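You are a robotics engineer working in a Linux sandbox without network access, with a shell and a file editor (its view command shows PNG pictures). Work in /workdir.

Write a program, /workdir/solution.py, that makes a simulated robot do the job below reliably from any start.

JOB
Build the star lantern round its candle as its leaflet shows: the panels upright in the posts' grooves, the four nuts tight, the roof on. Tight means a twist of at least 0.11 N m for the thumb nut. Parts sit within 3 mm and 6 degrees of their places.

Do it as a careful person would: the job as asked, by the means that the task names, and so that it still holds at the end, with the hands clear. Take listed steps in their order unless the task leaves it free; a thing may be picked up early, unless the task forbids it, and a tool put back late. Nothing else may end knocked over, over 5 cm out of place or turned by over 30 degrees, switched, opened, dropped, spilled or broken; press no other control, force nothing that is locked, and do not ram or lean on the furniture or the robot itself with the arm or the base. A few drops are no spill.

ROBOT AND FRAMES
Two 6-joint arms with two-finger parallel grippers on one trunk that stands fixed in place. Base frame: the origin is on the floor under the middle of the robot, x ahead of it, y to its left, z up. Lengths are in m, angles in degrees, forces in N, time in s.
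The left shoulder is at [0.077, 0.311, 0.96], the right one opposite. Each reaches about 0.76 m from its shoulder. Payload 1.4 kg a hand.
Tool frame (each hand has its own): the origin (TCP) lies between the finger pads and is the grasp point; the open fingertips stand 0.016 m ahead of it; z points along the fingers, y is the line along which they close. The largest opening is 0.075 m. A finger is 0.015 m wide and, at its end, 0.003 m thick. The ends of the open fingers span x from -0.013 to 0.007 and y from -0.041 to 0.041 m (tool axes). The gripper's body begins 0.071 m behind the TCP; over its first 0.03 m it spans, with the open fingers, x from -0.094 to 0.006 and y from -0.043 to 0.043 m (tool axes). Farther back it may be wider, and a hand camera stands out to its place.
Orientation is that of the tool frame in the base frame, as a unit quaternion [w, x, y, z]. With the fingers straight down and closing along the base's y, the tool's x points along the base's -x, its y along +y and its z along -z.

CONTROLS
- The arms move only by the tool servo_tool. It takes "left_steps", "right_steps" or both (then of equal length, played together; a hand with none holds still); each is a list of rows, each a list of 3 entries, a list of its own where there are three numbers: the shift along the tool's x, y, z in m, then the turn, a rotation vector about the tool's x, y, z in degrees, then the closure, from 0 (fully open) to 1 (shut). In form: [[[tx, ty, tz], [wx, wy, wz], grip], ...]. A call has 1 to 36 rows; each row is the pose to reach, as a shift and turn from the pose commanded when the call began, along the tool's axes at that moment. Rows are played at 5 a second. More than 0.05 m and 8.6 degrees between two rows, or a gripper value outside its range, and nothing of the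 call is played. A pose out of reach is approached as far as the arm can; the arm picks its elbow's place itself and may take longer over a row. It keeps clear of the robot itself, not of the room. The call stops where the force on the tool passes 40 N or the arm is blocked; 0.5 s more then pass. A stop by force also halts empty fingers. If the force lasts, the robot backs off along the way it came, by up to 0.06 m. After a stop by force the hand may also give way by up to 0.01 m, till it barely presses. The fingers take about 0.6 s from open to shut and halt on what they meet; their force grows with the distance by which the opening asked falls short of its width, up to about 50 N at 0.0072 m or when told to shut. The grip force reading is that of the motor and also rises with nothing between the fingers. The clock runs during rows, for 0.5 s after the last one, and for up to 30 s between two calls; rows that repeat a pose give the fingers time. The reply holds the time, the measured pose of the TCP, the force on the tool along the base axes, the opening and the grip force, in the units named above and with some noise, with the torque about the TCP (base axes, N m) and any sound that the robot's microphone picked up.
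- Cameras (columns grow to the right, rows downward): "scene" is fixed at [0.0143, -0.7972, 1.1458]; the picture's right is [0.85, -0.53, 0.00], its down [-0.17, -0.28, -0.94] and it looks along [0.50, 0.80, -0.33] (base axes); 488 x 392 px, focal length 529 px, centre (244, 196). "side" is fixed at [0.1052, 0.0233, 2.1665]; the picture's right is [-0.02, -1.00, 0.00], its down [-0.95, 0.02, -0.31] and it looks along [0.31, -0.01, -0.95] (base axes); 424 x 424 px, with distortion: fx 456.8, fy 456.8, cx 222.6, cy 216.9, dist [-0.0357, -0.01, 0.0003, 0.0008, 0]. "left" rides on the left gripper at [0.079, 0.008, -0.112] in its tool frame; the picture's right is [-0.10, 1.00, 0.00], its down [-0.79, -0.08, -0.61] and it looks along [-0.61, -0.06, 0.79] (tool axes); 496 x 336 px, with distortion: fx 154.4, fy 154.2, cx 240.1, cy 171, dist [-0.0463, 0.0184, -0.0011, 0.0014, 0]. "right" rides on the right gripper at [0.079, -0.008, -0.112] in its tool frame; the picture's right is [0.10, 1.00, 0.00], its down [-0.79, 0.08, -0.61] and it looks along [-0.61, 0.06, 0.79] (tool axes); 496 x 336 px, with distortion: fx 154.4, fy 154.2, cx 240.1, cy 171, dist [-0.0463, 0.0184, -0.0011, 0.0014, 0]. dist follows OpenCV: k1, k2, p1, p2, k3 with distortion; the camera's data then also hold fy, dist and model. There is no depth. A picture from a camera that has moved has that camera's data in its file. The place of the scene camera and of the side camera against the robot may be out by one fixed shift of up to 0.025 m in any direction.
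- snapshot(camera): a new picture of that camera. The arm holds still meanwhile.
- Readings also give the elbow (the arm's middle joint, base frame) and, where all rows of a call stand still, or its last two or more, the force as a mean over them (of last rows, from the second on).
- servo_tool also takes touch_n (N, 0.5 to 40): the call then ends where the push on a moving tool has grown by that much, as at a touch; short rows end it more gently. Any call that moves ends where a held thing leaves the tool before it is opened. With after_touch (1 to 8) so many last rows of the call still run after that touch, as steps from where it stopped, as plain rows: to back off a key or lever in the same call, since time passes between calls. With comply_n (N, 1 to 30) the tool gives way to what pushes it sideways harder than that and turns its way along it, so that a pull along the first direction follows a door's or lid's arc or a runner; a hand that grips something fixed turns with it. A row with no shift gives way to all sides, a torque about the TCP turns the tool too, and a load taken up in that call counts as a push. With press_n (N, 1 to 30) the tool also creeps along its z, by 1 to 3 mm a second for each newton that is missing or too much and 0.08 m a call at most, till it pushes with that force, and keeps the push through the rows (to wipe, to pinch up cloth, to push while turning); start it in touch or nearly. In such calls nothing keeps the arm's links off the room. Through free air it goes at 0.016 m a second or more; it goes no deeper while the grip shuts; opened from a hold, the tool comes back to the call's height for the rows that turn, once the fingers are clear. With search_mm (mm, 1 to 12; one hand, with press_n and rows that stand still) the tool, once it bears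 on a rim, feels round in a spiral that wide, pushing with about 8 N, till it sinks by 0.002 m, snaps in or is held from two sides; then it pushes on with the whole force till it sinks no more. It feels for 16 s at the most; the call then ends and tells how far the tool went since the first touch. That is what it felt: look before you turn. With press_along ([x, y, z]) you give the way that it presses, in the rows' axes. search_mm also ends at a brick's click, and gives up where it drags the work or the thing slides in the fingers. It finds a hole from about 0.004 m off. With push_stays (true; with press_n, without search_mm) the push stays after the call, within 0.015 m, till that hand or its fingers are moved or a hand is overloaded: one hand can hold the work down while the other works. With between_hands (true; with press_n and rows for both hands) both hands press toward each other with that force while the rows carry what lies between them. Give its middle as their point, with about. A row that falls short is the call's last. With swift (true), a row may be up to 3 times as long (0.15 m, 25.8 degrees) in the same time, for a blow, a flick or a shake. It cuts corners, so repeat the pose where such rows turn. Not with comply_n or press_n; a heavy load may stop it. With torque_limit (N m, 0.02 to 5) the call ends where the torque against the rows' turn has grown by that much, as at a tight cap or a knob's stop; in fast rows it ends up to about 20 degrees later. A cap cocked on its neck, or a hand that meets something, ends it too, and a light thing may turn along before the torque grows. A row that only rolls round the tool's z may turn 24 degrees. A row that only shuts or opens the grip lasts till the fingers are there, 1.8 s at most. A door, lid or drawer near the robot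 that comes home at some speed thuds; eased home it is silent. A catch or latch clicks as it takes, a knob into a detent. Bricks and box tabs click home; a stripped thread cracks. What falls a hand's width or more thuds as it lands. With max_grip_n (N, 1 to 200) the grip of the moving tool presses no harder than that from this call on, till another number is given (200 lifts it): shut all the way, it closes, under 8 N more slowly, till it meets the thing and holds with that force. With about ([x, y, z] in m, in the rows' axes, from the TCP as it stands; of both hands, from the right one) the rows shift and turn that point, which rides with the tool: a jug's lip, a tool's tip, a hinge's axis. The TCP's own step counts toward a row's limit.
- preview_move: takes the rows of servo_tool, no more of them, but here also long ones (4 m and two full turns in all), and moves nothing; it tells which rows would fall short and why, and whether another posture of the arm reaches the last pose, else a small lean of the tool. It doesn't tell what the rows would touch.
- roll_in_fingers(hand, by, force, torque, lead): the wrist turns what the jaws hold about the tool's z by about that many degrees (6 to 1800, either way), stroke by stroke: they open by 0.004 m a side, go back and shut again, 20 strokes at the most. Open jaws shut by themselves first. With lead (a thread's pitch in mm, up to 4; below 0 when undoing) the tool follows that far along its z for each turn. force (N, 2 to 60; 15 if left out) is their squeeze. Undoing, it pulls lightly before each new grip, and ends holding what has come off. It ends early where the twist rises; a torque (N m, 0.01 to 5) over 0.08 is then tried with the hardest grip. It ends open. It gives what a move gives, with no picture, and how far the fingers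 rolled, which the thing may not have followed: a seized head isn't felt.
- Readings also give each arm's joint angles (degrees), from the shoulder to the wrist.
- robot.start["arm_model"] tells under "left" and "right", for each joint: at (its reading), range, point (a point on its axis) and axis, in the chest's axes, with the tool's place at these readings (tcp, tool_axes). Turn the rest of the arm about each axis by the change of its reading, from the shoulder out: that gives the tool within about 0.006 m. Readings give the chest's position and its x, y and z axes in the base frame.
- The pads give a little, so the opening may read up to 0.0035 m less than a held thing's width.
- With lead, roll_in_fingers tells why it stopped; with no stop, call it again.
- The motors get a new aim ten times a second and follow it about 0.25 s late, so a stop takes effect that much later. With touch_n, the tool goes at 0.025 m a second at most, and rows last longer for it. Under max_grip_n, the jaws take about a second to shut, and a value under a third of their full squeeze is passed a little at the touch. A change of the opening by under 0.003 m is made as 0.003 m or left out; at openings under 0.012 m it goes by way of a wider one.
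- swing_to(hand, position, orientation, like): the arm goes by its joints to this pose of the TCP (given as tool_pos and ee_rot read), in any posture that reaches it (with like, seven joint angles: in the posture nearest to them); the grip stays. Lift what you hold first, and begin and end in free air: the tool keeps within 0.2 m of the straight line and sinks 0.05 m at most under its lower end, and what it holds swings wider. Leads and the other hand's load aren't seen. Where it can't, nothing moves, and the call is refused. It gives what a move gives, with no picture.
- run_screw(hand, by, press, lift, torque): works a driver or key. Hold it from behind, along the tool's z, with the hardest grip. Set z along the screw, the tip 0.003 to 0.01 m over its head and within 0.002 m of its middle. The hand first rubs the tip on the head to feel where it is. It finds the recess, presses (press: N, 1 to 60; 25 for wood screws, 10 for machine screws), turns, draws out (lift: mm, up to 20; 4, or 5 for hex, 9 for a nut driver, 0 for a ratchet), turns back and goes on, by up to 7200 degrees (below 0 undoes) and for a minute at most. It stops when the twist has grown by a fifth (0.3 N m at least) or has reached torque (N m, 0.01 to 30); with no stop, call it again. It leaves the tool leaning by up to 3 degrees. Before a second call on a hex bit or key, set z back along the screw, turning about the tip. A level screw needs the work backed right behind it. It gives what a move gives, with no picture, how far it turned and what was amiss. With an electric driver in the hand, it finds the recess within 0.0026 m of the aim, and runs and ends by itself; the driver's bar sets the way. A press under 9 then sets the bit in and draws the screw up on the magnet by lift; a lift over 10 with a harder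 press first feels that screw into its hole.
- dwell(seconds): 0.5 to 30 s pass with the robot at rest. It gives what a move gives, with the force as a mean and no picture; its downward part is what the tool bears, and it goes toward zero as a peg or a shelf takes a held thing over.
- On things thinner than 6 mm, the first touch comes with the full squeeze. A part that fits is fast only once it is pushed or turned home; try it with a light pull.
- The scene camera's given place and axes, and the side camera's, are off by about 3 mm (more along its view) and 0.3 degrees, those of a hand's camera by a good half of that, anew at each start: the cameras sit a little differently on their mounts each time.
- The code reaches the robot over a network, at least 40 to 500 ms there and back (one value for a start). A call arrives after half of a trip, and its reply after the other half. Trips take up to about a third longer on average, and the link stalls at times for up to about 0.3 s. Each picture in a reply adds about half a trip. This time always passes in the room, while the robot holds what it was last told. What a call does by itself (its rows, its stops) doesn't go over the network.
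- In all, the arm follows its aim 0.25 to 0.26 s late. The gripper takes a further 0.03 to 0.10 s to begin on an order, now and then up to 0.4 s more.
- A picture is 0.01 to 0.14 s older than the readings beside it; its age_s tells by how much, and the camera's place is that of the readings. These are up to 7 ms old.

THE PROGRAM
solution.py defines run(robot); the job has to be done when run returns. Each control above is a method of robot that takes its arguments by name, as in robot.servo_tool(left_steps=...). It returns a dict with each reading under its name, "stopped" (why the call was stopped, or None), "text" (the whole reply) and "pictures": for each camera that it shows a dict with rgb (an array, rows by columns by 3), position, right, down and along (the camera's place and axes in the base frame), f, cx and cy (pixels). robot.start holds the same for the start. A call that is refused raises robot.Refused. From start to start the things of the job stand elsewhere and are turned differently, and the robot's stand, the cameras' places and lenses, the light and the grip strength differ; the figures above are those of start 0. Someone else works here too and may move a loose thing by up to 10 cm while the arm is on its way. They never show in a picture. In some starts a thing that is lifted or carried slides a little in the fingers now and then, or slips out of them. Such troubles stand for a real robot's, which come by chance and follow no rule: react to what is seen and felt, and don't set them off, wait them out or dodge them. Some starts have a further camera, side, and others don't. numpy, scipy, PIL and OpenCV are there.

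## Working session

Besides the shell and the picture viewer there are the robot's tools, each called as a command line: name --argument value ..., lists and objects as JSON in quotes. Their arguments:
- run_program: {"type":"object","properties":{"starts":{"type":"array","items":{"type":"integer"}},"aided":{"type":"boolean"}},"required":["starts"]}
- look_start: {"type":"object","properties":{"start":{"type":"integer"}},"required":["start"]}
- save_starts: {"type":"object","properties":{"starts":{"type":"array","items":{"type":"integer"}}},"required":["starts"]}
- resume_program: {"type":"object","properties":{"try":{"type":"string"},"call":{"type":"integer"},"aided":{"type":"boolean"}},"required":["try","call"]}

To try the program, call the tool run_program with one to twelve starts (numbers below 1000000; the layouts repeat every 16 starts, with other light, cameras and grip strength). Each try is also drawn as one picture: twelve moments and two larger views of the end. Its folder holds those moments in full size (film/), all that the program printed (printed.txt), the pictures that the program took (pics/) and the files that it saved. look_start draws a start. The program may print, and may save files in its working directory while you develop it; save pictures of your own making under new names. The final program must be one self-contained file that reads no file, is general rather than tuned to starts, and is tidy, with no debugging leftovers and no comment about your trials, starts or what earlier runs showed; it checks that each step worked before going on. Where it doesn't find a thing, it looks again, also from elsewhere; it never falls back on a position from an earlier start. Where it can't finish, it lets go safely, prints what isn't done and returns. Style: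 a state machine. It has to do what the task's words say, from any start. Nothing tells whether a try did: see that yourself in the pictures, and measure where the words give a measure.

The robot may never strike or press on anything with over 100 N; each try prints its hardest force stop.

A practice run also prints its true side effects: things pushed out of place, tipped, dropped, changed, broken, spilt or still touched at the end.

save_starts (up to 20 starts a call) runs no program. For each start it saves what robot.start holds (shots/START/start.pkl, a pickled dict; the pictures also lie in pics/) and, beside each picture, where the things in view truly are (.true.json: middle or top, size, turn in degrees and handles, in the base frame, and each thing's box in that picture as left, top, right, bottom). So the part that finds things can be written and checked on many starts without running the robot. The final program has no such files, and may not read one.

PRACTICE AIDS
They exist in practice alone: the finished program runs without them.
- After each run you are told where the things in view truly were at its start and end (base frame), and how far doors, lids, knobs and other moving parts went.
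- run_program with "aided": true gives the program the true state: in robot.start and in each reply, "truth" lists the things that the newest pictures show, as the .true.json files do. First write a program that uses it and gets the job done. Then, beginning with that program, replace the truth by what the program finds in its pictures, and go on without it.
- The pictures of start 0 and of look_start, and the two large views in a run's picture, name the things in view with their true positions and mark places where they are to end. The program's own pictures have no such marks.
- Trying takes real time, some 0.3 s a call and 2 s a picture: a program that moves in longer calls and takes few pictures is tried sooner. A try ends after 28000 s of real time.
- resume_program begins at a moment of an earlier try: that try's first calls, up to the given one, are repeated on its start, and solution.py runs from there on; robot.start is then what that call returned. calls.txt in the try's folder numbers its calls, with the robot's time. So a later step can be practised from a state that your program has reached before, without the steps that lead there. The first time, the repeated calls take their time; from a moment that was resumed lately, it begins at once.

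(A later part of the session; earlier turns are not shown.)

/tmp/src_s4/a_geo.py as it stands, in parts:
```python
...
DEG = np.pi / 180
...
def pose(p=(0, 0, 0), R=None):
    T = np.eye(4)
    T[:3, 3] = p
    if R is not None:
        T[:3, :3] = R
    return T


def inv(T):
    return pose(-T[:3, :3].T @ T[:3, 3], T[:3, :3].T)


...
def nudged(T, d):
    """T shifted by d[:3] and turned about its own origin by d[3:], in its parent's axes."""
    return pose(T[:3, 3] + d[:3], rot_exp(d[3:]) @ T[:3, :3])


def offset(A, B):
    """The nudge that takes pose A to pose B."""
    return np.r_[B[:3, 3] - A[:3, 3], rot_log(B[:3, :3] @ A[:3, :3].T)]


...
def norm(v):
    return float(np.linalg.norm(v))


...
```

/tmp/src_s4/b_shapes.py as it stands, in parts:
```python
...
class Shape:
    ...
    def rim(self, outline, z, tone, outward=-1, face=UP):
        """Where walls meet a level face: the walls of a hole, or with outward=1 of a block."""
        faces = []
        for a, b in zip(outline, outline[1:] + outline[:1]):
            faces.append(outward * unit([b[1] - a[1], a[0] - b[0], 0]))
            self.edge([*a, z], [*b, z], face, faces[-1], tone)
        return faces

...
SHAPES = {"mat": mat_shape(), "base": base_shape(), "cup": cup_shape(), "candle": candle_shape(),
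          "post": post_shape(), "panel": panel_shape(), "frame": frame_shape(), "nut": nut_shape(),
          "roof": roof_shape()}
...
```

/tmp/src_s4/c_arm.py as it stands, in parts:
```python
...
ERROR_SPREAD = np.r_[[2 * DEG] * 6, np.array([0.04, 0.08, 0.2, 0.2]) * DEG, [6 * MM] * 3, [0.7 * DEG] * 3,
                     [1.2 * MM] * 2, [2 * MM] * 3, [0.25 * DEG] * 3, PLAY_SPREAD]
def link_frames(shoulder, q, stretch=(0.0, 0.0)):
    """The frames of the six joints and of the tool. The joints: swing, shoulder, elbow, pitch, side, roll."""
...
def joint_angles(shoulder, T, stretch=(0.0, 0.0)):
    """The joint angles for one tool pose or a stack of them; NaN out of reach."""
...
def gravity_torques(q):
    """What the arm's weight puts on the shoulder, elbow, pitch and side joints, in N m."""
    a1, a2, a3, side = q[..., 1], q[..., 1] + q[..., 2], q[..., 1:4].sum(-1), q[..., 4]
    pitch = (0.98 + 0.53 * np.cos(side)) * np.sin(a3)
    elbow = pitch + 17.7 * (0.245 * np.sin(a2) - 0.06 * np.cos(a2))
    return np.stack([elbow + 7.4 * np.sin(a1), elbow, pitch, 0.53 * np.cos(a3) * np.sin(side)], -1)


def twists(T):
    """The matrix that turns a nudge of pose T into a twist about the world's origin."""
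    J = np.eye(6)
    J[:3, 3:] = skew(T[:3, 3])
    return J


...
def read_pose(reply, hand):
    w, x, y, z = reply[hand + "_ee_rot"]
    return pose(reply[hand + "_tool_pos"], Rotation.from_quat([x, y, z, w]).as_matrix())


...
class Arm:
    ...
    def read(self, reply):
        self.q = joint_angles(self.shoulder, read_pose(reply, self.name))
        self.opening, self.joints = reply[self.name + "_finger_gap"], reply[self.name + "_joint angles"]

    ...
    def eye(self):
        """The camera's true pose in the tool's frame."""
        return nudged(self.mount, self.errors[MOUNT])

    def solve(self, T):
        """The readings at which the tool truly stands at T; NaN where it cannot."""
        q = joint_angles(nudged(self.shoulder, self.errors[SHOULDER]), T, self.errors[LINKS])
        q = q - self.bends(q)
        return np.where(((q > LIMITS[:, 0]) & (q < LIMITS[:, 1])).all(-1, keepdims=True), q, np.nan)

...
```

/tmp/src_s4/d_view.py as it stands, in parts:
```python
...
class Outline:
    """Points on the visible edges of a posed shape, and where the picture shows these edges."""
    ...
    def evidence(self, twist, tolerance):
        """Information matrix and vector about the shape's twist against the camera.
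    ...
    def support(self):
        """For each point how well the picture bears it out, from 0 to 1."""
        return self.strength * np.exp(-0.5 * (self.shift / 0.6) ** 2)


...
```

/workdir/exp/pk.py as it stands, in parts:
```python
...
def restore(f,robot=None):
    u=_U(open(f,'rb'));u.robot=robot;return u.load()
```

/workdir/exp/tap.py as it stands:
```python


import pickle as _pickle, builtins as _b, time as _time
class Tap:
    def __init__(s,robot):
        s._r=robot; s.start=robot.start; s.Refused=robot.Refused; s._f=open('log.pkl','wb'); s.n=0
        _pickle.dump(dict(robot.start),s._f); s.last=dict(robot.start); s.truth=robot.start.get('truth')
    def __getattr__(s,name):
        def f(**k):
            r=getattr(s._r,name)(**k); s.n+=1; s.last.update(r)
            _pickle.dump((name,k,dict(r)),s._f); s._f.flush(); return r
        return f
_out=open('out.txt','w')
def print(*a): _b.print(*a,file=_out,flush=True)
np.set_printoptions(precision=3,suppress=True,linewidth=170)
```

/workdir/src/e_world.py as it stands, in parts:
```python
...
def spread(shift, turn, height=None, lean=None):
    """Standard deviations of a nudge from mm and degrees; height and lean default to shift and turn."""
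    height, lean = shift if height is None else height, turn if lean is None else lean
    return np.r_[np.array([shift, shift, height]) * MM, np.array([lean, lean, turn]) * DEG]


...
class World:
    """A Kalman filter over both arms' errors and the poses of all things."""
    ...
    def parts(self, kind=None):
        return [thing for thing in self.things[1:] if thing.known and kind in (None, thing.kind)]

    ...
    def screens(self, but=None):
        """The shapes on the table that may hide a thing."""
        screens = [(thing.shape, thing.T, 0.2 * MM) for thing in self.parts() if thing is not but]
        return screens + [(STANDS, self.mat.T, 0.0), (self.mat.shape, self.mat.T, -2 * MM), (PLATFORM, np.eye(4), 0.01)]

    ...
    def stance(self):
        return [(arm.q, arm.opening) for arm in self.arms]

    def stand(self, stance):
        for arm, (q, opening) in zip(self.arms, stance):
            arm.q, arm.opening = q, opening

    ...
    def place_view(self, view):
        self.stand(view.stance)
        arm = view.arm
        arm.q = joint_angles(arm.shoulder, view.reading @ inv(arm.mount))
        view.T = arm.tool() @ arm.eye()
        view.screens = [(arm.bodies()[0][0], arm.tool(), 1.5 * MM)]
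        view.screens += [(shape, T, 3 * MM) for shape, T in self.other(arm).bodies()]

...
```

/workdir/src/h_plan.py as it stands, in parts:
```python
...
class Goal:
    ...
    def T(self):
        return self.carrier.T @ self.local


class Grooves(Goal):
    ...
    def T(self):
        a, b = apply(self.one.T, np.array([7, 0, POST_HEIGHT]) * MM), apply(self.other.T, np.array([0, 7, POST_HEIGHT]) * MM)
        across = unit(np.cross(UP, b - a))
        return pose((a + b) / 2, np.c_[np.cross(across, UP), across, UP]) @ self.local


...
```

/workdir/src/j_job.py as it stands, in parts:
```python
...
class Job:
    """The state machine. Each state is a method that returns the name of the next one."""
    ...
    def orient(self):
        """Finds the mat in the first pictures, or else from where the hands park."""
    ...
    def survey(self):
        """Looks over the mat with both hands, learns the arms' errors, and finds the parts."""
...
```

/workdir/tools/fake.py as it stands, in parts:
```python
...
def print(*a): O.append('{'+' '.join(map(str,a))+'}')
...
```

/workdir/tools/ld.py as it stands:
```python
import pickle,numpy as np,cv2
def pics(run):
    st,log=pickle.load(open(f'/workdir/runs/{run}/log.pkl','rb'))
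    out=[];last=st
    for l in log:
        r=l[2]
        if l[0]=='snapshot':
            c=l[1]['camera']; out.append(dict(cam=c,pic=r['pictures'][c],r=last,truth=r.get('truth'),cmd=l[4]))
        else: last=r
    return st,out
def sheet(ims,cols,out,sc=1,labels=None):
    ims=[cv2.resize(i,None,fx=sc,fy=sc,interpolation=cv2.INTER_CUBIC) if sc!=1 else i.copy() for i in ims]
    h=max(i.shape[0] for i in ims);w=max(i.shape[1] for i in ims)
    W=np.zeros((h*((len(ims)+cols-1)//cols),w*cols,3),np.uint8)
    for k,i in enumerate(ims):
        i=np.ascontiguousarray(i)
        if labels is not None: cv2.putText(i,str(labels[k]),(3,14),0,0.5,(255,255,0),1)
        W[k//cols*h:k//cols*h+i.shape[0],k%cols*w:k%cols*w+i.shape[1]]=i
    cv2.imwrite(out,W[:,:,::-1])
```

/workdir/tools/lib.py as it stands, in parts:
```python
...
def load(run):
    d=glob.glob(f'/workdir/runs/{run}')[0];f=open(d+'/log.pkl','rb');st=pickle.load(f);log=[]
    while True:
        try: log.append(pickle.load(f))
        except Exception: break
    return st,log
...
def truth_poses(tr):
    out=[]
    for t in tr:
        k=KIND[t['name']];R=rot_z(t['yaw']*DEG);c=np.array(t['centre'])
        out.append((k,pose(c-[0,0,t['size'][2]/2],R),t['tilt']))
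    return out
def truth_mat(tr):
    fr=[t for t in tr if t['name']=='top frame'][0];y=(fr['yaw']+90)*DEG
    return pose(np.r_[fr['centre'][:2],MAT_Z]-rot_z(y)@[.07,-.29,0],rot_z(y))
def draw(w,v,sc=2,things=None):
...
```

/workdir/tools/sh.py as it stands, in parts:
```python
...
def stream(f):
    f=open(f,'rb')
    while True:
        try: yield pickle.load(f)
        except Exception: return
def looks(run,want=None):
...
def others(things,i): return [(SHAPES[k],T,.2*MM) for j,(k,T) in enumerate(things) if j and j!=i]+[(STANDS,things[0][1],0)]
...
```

View /workdir/o.png

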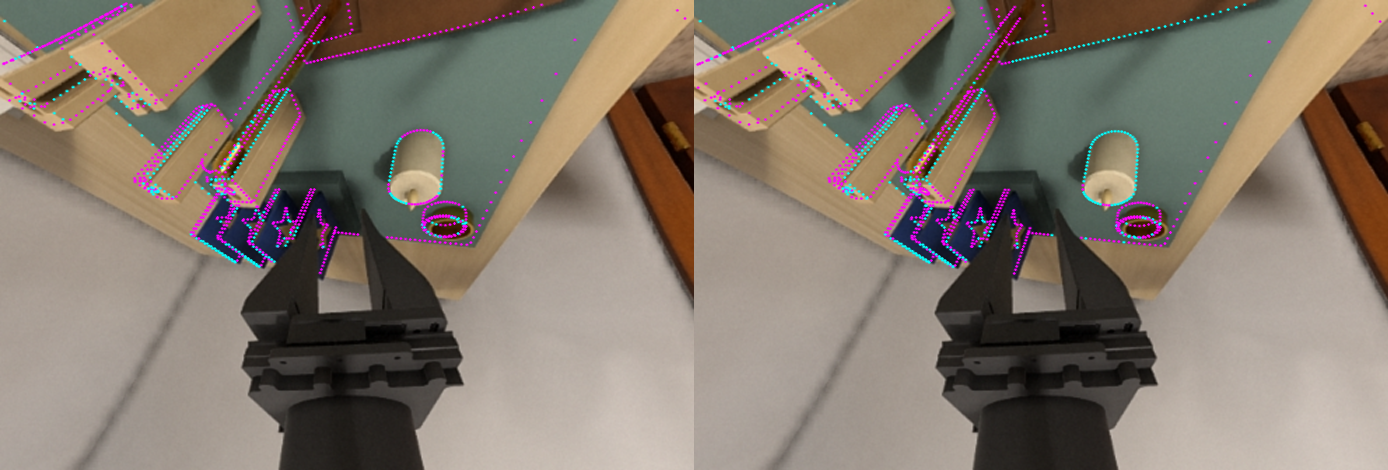

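```bash
cd /workdir; export OMP_NUM_THREADS=1 OPENBLAS_NUM_THREADS=1; cat > /tmp/an/c1.py <<'EOF'
import sys;runs=sys.argv[1:];sys.argv=['x'];__name__='m'
exec(open('/workdir/tools/sh.py').read())
def free_fit(v,things):
    T0=v.T.copy();dev=spread(3,1.5)
    def score():
        O=[Outline(v,SHAPES[k],T,v.screens+others(things,i),1.5) for i,(k,T) in enumerate(things) if k not in skip]
        return sum(o.support()[o.rim].sum() for o in O)/max(sum(o.rim.sum() for o in O),1)
    s0=score()
    if s0>.33: return s0,s0,np.zeros(6)
    for reach in(8,5,3,2,1.5):
        O=[o for o in(Outline(v,SHAPES[k],T,v.screens+others(things,i),reach) for i,(k,T) in enumerate(things)) if len(o)]
        if not O: break
        J=-twists(v.T)*dev;step=np.zeros(6)
        for ease in(2.5,1):
            A,b=map(sum,zip(*(o.evidence(J@step,ease*(.4+.2*reach)) for o in O)));step=np.linalg.solve(J.T@A@J+np.eye(6),J.T@b)
        v.T=nudged(v.T,step*dev)
    return s0,score(),offset(T0,v.T)
skip=()
for run in runs:
    run='014_start'+run;S=list(stream(f'/workdir/runs/{run}/log.pkl'));last=dict(S[0]);Q={}
    for n,e in enumerate(S[1:],1): last.update(e[2]);Q[n]=dict(last,pictures=None)
    tot=0;sc=[]
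    for n,v,things,cur,state in looks(run):
        if not things or state not in('inspect','search','release','take'): continue
        s0,s1,d=free_fit(v,things);tot+=1;sc.append(s0)
        if s1>s0+.08:
            sh=pose((0.06,0.3*(1 if v.name=='left' else -1),0.96));q=joint_angles(sh,read_pose(Q[n],v.name));F=link_frames(sh,q)
            ax=np.array([F[3][:3,1],F[4][:3,0],F[5][:3,2]])
            print(run[-2:],n,v.name[0],state,f'{s0:.2f}->{s1:.2f}','d',(d[:3]*1e3).round(1),'wrist',(np.linalg.solve(ax.T,d[3:])/DEG).round(1),'q',(q/DEG).round(),'tq',gravity_torques(q).round(2))
    print(run,tot,np.percentile(sc,[2,10,50]).round(2))
EOF
(python /tmp/an/c1.py 38 35 37 > /tmp/an/c1a.txt &  python /tmp/an/c1.py 41 39 40 32 > /tmp/an/c1b.txt; wait); cat /tmp/an/c1a.txt /tmp/an/c1b.txt | cut -c1-175 | head -60
```

```text
38 39 l inspect 0.15->0.55 d [ 7.4 -6.  -3. ] wrist [ 0.1  0.1 -0.1] q [-38.  38.  95.  28.  -2.  -1.] tq [8.97 4.44 0.52 0.02]
38 41 l inspect 0.19->0.43 d [ 6.  -4.2 -3.3] wrist [0.2 0.3 0.2] q [-33.  41.  88.  47.  25.  94.] tq [ 8.94  4.13  0.09 -0.22]
38 44 l take 0.28->0.42 d [ 4.3 -4.2 -3.4] wrist [0.1 0.3 0.1] q [-37.  30. 101.  47.   0.  90.] tq [ 7.73  4.03  0.05 -0.  ]
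38 46 l take 0.16->0.36 d [ 5.6 -3.8 -4.2] wrist [0.1 0.4 0.2] q [-37.  36. 104.  38.   0.  91.] tq [ 7.99  3.67  0.05 -0.  ]
38 50 l take 0.29->0.42 d [ 4.7 -6.  -5.4] wrist [0.  0.4 0.2] q [-37.  34. 104.  41.   0.  91.] tq [ 7.9   3.74  0.04 -0.  ]
38 57 l release 0.26->0.44 d [ 6.8 -3.  -3.4] wrist [0.1 0.2 0.6] q [-15.  27. 108.  43.  -0.  97.] tq [7.18 3.85 0.04 0.  ]
38 60 l inspect 0.29->0.57 d [ 5.9 -4.3 -4.7] wrist [0.  0.6 0. ] q [-34.  45.  79.  -1.  -5.  48.] tq [10.66  5.45  1.27  0.02]
38 62 l inspect 0.26->0.51 d [ 2.1 -2.  -2.7] wrist [-0.1  0.1  0.1] q [-33.  62.  36.  43.  -3. -42.] tq [11.92  5.39  0.95  0.02]
38 87 l inspect 0.31->0.47 d [ 2.3 -1.5 -2.4] wrist [-0.1  0.1  0.2] q [-30.  12. 118.  11.  -1.   5.] tq [6.5  4.92 0.94 0.01]
38 89 l inspect 0.20->0.51 d [ 3.2 -4.5 -2.8] wrist [-0.   0.3  0.4] q [-28.  19. 114.   8.   0.  52.] tq [ 7.25  4.81  0.94 -0.  ]
38 94 l take 0.22->0.38 d [ 2.1 -2.1 -1.7] wrist [0.1 0.1 0.5] q [-40.  36.  87.  55.  -0.  47.] tq [8.62 4.27 0.06 0.  ]
38 136 l inspect 0.25->0.52 d [ 5.7 -2.4 -4. ] wrist [-0.4  0.6  0.2] q [-17.  14. 130. -21.  -4.  49.] tq [6.46 4.66 1.26 0.02]
38 143 l inspect 0.20->0.32 d [ 4.5  0.1 -2.2] wrist [-0.2  0.2  0.7] q [-13.  22. 117.  22. -26. -84.] tq [6.92 4.17 0.5  0.22]
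38 157 l search 0.33->0.47 d [ 2.7 -0.4 -2.5] wrist [-0.2 -0.2  0.1] q [-11.  11. 134. -22.  -0. -38.] tq [6.03 4.61 1.26 0.  ]
38 367 l inspect 0.25->0.36 d [ 1.6  1.5 -0.6] wrist [ 0.  -0.   0.1] q [  5.  31. 104.  44.  23. 100.] tq [ 7.64  3.8   0.   -0.21]
38 469 l inspect 0.21->0.33 d [-0.1  2.8 -0. ] wrist [-0.2 -0.2 -0.2] q [  5.  48.  75.  56.  24. 100.] tq [ 9.73  4.22  0.01 -0.21]
38 555 l inspect 0.21->0.68 d [ 0.2  1.4 -4.1] wrist [-1.8  1.2  0.9] q [  1.  40. 125. -61. -26. -83.] tq [8.35 3.55 1.41 0.06]
014_start38 134 [0.19 0.28 0.48]
35 435 l inspect 0.32->0.41 d [-0.6  0.3  4.6] wrist [-0.2 -0.9  0.1] q [ 1. 60. 49. 50. 23. 91.] tq [11.34  4.96  0.51 -0.2 ]
014_start35 87 [0.38 0.4  0.49]
014_start37 112 [0.37 0.41 0.49]
41 65 l inspect 0.28->0.47 d [ 1.1 -4.9 -0.4] wrist [ 0.3 -0.4  0.1] q [-15.  33.  90.  22.  -1. -85.] tq [9.08 5.09 0.87 0.  ]
014_start41 55 [0.17 0.21 0.39]
014_start39 85 [0.39 0.43 0.5 ]
014_start40 56 [0.34 0.39 0.46]
32 351 l release 0.32->0.43 d [-3.4  1.9 -0.7] wrist [-0.7  0.2  0.2] q [ -13.   17.  100.   64.   -1. -105.] tq [ 6.5   4.31 -0.03  0.01]
014_start32 68 [0.3  0.37 0.44]
```

```bash
cd /workdir; export OMP_NUM_THREADS=1 OPENBLAS_NUM_THREADS=1; cat >> tools/lib.py <<'EOF'
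class Rep:
    "replays logged replies in order"
    Refused=KeyError
    def __init__(s,st,log,n=0): s.n=n;s.start=st;s.log=log
    def __getattr__(s,name):
        def f(**k):
            while s.log[s.n][0]!=name:
                if name=='swing_to': return dict(s.log[s.n-1][2],**s.state())
                s.n+=1
            s.n+=1;return s.log[s.n-1][2]
        return f
    def state(s):
        d=dict(s.start)
        for e in s.log[:s.n]: d.update(e[2])
        return dict(d,stopped=None)
def vscore(w,v):
    w.place_view(v);O=[Outline(v,t.shape,t.T,v.screens+w.screens(t),1.5) for t in w.things if t.known]
    return sum(o.support()[o.rim].sum() for o in O)/max(sum(o.rim.sum() for o in O),1)
EOF
cat > /tmp/an/r2.py <<'EOF'
exec(open('/workdir/tools/lib.py').read())
st,log=load('014_start'+sys.argv[1]);r=Rep(st,log);job=Job(r);w=job.world
_cal=World.calibrate;V=[]
def cal(self,batches,reach):
    _cal(self,batches,reach);now=self.stance();V[:]=sum(batches,[]);print(reach,len(batches),np.array([vscore(w,v) for v in V]).round(2),len(w.parts()));self.stand(now)
World.calibrate=cal
job.orient();job.survey()
tr=truth_poses(st['truth']);M=truth_mat(st['truth'])
for t in w.parts():
    k,T,_=min((x for x in tr if x[0]==t.kind),key=lambda x:norm((inv(M)@x[1]-t.local)[:3,3]),default=(None,np.eye(4),0))
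    print(t.kind,((t.local-inv(M)@T)[:3,3]*1e3).round(0),end='; ')
print();print((offset(M,w.mat.T)*([1e3]*3+[57.3]*3)).round(1))
for a in w.arms: print((a.errors/ERROR_SPREAD).round(1))
sheet([(w.place_view(v),draw(w,v,.9))[1] for v in V[10:18]],4,'/workdir/o.png')
EOF
python /tmp/an/r2.py 38
```

```text
40 1 [0.72 0.54 0.69 0.76 0.86 0.33 0.72 0.67 0.31 0.75 0.6  0.76 0.71 0.35 0.64 0.53 0.46 0.54] 0
4 18 [0.52 0.34 0.57 0.71 0.86 0.38 0.7  0.65 0.32 0.66 0.41 0.67 0.67 0.27 0.58 0.41 0.44 0.37] 0
6 1 [0.57 0.48 0.5  0.52 0.69 0.4  0.6  0.47 0.4  0.48 0.48 0.49 0.67 0.3  0.45 0.47 0.42 0.39] 7
4 18 [0.58 0.54 0.5  0.5  0.72 0.4  0.51 0.41 0.45 0.44 0.47 0.43 0.63 0.32 0.42 0.44 0.46 0.34] 7
6 1 [0.57 0.54 0.52 0.54 0.69 0.48 0.62 0.51 0.49 0.5  0.53 0.51 0.59 0.39 0.5  0.53 0.48 0.42] 17
4 18 [0.58 0.58 0.49 0.52 0.72 0.42 0.56 0.43 0.44 0.49 0.53 0.48 0.58 0.34 0.5  0.48 0.51 0.41] 17
base [1. 0. 0.]; cup [1. 0. 0.]; candle [0. 0. 0.]; frame [ 0.  0. -0.]; roof [1. 0. 0.]; post [ 0. -0.  1.]; panel [1. 1. 1.]; nut [ 1. -0.  0.]; post [ 0. -0.  0.]; panel [1. 1. 1.]; nut [ 0.  0. -0.]; post [0. 0. 1.]; panel [1. 1. 0.]; nut [ 0. 86.  0.]; post [ 0. -0.  1.]; panel [2. 2. 1.]; nut [0. 0. 0.]; 
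[-7.6  3.2 -5.1 -0.   0.   0.6]
[ 0.6  0.5  2.1 -0.9  0.5 -3.2  0.8  0.2  3.4  6.7  0.6  0.3  2.4 -0.2 -2.2  0.2 -5.  -1.8  1.  -0.5  0.   0.1 -0.5 -0.3 -0.   0.   0.   0.   0.   0. ]
[ 0.2  0.   0.1  0.1 -0.4  0.3  0.2 -0.2  3.8  7.1 -0.4 -0.5 -1.2 -0.1 -1.   0.1  1.5 -0.3  0.5 -0.1  2.2  0.4 -0.6  0.1  0.   0.   0.   0.   0.   0. ]
```

View /workdir/o.png

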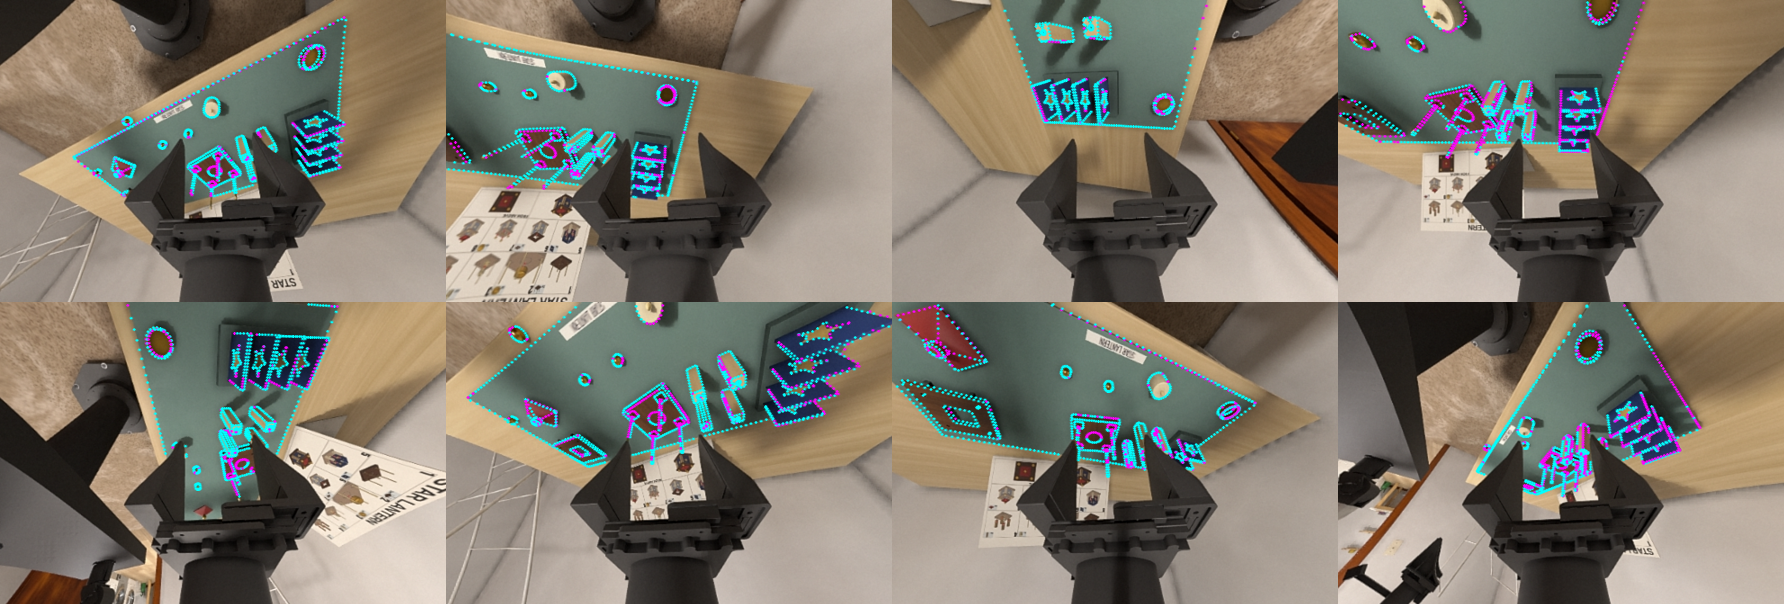

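```bash
cd /workdir; export OMP_NUM_THREADS=1 OPENBLAS_NUM_THREADS=1; cat > /tmp/an/e1.py <<'EOF'
exec(open('/workdir/tools/lib.py').read())
np.set_printoptions(linewidth=200,formatter={'float':lambda x:f'{x:4.1f}'})
sc=np.r_[[1/DEG]*10,[1e3]*3,[1/DEG]*3,[1e3]*5,[1/DEG]*3]
for d in sorted(glob.glob('/workdir/runs/014_*')):
    f=sorted(glob.glob(d+'/s0*.pkl'));k=[x for x in f if int(x[-8:-4])<300][-1]
    for x in((f[0],k,f[-1]) if d[-2:] in('38','41') else (k,)):
        w=restore(x)[0].world;a=w.arms[0];print(d[-2:],x[-7:-4],a.errors[:24]*sc)
print('sd    ',np.sqrt(np.diag(w.P))[:24]*sc)
EOF
python /tmp/an/e1.py
```

```text
32 243 [ 1.1 -0.2  0.6 -0.5  1.0  2.9  0.1 -0.0  0.5  1.2 -2.6  2.8 -1.2  0.1 -0.8  0.0 -0.3 -0.5  1.1 -0.5 -0.7  0.1 -0.1  0.1]
34 299 [ 0.4  0.4  0.1 -1.0 -0.9 -0.9  0.0 -0.0  0.3  0.8 -3.8 -0.3 -0.9 -0.0 -1.1  0.0  0.0 -0.5  2.3  1.8 -1.5  0.0 -0.1  0.1]
35 297 [ 1.3  0.5  0.9  2.2  3.0  1.7  0.0  0.0  0.4  1.3 -2.3  2.3 -0.2  0.1 -1.4  0.1 -0.2 -0.2  0.2  1.3  2.9 -0.1 -0.2 -0.2]
37 297 [ 0.0  0.3  0.1  1.7 -0.7 -1.4  0.0  0.0  0.4  1.5 -1.4  2.5 -1.1 -0.1 -0.8 -0.0 -0.5 -0.6 -0.8  0.3  1.2 -0.0 -0.2  0.1]
38 037 [ 1.3  0.9  4.1 -1.8  1.0 -6.5  0.0  0.0  0.7  1.3  3.6  1.9 14.3 -0.2 -1.5  0.1 -6.1 -2.2  1.8 -1.1  0.2  0.0 -0.1 -0.1]
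38 294 [ 3.5  0.4  2.6 -0.0  0.8 -6.6  0.1  0.0  0.6  0.8 -7.0  0.5  7.0 -0.3 -1.5  0.0 -4.3 -0.9  1.8 -0.8 -0.2 -0.0  0.0  0.1]
38 679 [ 3.5  0.5  1.9  0.6  0.8 -6.5  0.1  0.0  0.6  0.6 -7.6  0.6  3.0 -0.4 -1.6  0.0 -2.2 -1.3  1.8 -1.0 -0.6  0.0  0.0  0.1]
39 287 [ 0.3  0.1  0.1 -2.0  3.0  3.2  0.0  0.0  0.3  1.5 -3.3  2.8  1.3  0.1 -0.5  0.0  0.1 -0.2 -0.3 -1.5  0.5  0.0  0.2  0.0]
40 293 [ 0.0  0.2  0.2 -3.1 -1.3  1.0  0.1  0.0  0.3  1.2 -1.1 -2.5  0.7 -0.3 -1.1  0.0 -0.4  0.7 -1.6  0.0  3.0 -0.1 -0.1  0.0]
41 037 [ 2.2  0.9  2.8 -3.2  2.9 -2.5 -0.0 -0.1  0.8  1.2 -9.2  4.2  0.5  0.3 -1.4 -0.3 -4.7 -2.0 -1.1 -2.0 -5.7 -0.3  0.3  0.1]
41 281 [ 0.1 -0.3  1.1 -1.2  2.4 -2.7  0.1 -0.1  0.4  1.1  2.8  5.8 -2.4  0.1 -1.0 -0.4 -1.4 -1.7  1.2 -1.0 -5.0 -0.1  0.1  0.2]
41 555 [-0.2 -0.2  0.7 -1.1  2.4 -2.7  0.1 -0.0  0.3  1.0  4.7  6.2 -2.0  0.2 -0.9 -0.4 -1.0 -1.2  1.6 -0.8 -5.0 -0.1  0.1  0.2]
43 242 [-1.3  0.5 -0.1 -2.5 -0.7 -0.6  0.0  0.0  0.4  1.3 -5.1  1.1  0.8 -0.2 -1.1 -0.2  0.6  0.3 -0.2 -0.9  1.2  0.1 -0.1  0.0]
44 290 [ 1.1  0.2  0.7 -2.0  3.1 -2.4  0.0 -0.1  0.4  1.2 -10.7  0.7 -0.4  0.3 -1.3  0.1  0.0  0.2  0.3  1.5  0.2  0.0  0.0 -0.1]
45 299 [ 0.5 -0.0  0.2  2.4  1.5 -2.2  0.1 -0.0  0.5  1.4  0.0  2.5 -1.4  0.0 -0.7  0.0 -0.1  0.0  1.5 -1.6 -1.9  0.1 -0.1 -0.1]
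47 297 [ 1.5  0.2  0.5  0.9  0.6  3.0  0.0 -0.0  0.4  1.4  5.8 -1.7 -2.2  0.2 -1.1  0.2 -0.3 -0.4 -0.2  0.6 -0.8 -0.2 -0.0 -0.1]
sd     [ 0.9  0.1  0.2  0.1  0.0  0.1  0.0  0.0  0.1  0.1  5.2  4.1  3.3  0.0  0.1  0.7  0.3  0.3  0.1  0.2  0.2  0.0  0.0  0.1]
```

```bash
cd /workdir; for s in 32 34 45 47 40 39; do echo "== $s"; grep -E "fine[0-9]+#|hard#|lim0|dwell#|base\[" runs/014_start$s/out.txt | awk '/hard#/{f=1;c=0} f&&c<18{print;c++}' | head -18 | sed -E 's/.*look#([0-9]+).*goal\[[^ ]+ [^ ]+ ([^ ]+).*base\[(.*)\] (.*)/ |h\2 yaw\4|/; s/ *([a-z0-9.]+)#[0-9]+ stop=(None|stopped)[^M]*M\[[^ ]+ [^ ]+ ([^]]+)\].*lag\[[^ ]+ [^ ]+ [^ ]+ [^ ]+ [^ ]+ ([^]]+)\].*/\3(\4)/' | tr '\n' ' '; echo; done; cat runs/014_start32/printed.txt | cut -c1-300 | head -20; grep -h "TEXT" runs/014_start32/out.txt | head -1 | cut -c1-100;  python - <<'EOF'
import pickle
f=open('/workdir/runs/014_start32/log.pkl','rb');st=pickle.load(f);n=0
while True:
    try:e=pickle.load(f);n+=1
    except EOFError:break
    if e[2].get('stopped') and 'torque' in e[2]['stopped']: print(n,e[2]['text'][-420:]);break
print([t for t in st['truth'] if 'nut' in t['name']][0])
EOF
```

```text
== 32
-0.01(0.1) 0.07(0.9) 0.08(0.8) 0.11(1.2) 0.08(1.2)  |h-6.7 yaw74.1| 0.12(1.0) 0.13(1.3) 0.04(0.9) 0.16(1.0)  |h-6.8 yaw62.8| 0.19(1.6) 0.11(1.3) 0.12(1.6) 0.19(1.4)  |h-6.9 yaw54.2| 0.07(1.1) 0.12(2.0) 
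== 34
0.01(0.0) 0.07(0.7) 0.02(0.3) 0.06(0.2) 0.11(0.8)  |h-6.9 yaw44.6| 0.06(0.4) 0.12(1.1) 0.12(0.6) 0.04(0.3)  |h-6.9 yaw33.6| 0.10(0.5) 0.13(0.8) 0.11(0.6) 0.07(0.6)  |h-6.9 yaw22.0| 0.03(0.7) 0.05(0.3) 
== 45
0.00(0.1) 0.10(1.0) 0.15(1.2) 0.16(1.1) 0.18(1.3)  |h-7.3 yaw-7.9| 0.18(1.0) 0.15(0.8) 0.11(0.4) 0.17(1.3)  |h-7.4 yaw-18.1| 0.22(0.9) 0.15(0.6) 0.17(1.1) 0.20(1.2)  |h-7.4 yaw-19.9| 0.14(0.8) 0.15(1.4) 
== 47
0.00(0.1) 0.08(1.3) 0.10(1.0) 0.15(1.0) 0.08(1.2)  |h-7.1 yaw-108.0| 0.09(1.1) 0.17(1.2) 0.19(1.4) 0.15(1.3)  |h-7.1 yaw-119.9| 0.19(1.2) 0.17(1.5) 0.16(1.7) 0.19(1.6)  |h-7.1 yaw-130.8| 0.20(1.7) 0.20(1.9) 
== 40
-0.03(0.1) 0.07(0.6) 0.14(1.3) 0.14(1.1) 0.18(1.0)  |h-5.2 yaw80.2| 0.18(1.2) 0.29(2.2) 0.34(2.7) 0.35(2.2)  |h-5.1 yaw75.9| 0.33(2.5) 0.29(2.0) 0.24(1.8) 0.15(1.2)  |h-5.1 yaw75.6| 0.09(1.1) 0.03(0.7) 
== 39
0.02(-0.0) -0.06(0.0) -0.01(0.0)  |h-6.7 yaw88.5|  |h-6.7 yaw84.3| 0.00(-0.1) -0.07(0.0) -0.03(0.0)  |h-6.6 yaw84.3|  |h-6.6 yaw79.6| 0.01(-0.2)  |h-6.3 yaw74.6| 
     TEXT t: 773.6 | left_tool_pos: [0.3648, 0.183, 0.8762] | left_ee_rot: [-0.011, 0.92, 0.392, 0.0
300 .03]
right_finger_gap: 0.0412
right_grip_force: 0.1
right_joint angles: [4.9, -9.8, 0.0, 95.3, 69.4, 90.0, -0.2]
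right_elbow: [0.0351, -0.302, 1.22]
left joints allow a turn about the tool's z of: [10.0, -230.0]
chest position: [-0.0, 0.0, 0.96]
chest axes: [[1.0, 0.0, 0.0], [0.0, 1.0, 0.0], [0.0, 0.0, 1.0]]
stopped in row 26 (left hand): the torque grew by the amount asked; the commanded pose is now the measured one
{'name': 'thumb nut', 'centre': [0.44, -0.296, 0.757], 'size': [0.018, 0.018, 0.016], 'yaw': 120.0, 'tilt': 0, 'foot_top_z': [0.749, 0.765]}
```

```bash
cd /workdir; ls src exp tools; cat mk.sh
```

```text
exp:
ba0.pkl
base0.py
dev.py
e1.py
e2.py
e3.py
e4.py
e5.py
e6.py
err0.pkl
pk.py
r1.py
r2.py
tap.py

src:
a_geo.py
b_shapes.py
c_arm.py
d_view.py
e_world.py
f_find.py
g_space.py
h_plan.py
i_rig.py
j_job.py

tools:
b1.py
ba0.py
c0.py
c1.py
c2.py
c3.py
d1.py
d2.py
d3.py
dry.py
ed.py
f1.py
f2.py
fake.py
fdev.py
g1.py
g2.py
g3.py
g4.py
jr.py
jumps.py
k1.py
k2.py
kin0.py
ld.py
lib.py
m1.py
mont.py
nl.py
p1.py
seg.sh
sh.py
t1.py
t2.py
t3.py
t4.py
t5.py
t6.py
tr.py
tr2.py
v0.py
z1.py
zm.py
#!/bin/sh
cd /workdir; cat src/[a-y]_*.py exp/pk.py exp/tap.py exp/dev.py exp/$1.py > solution.py; python -m py_compile solution.py
```

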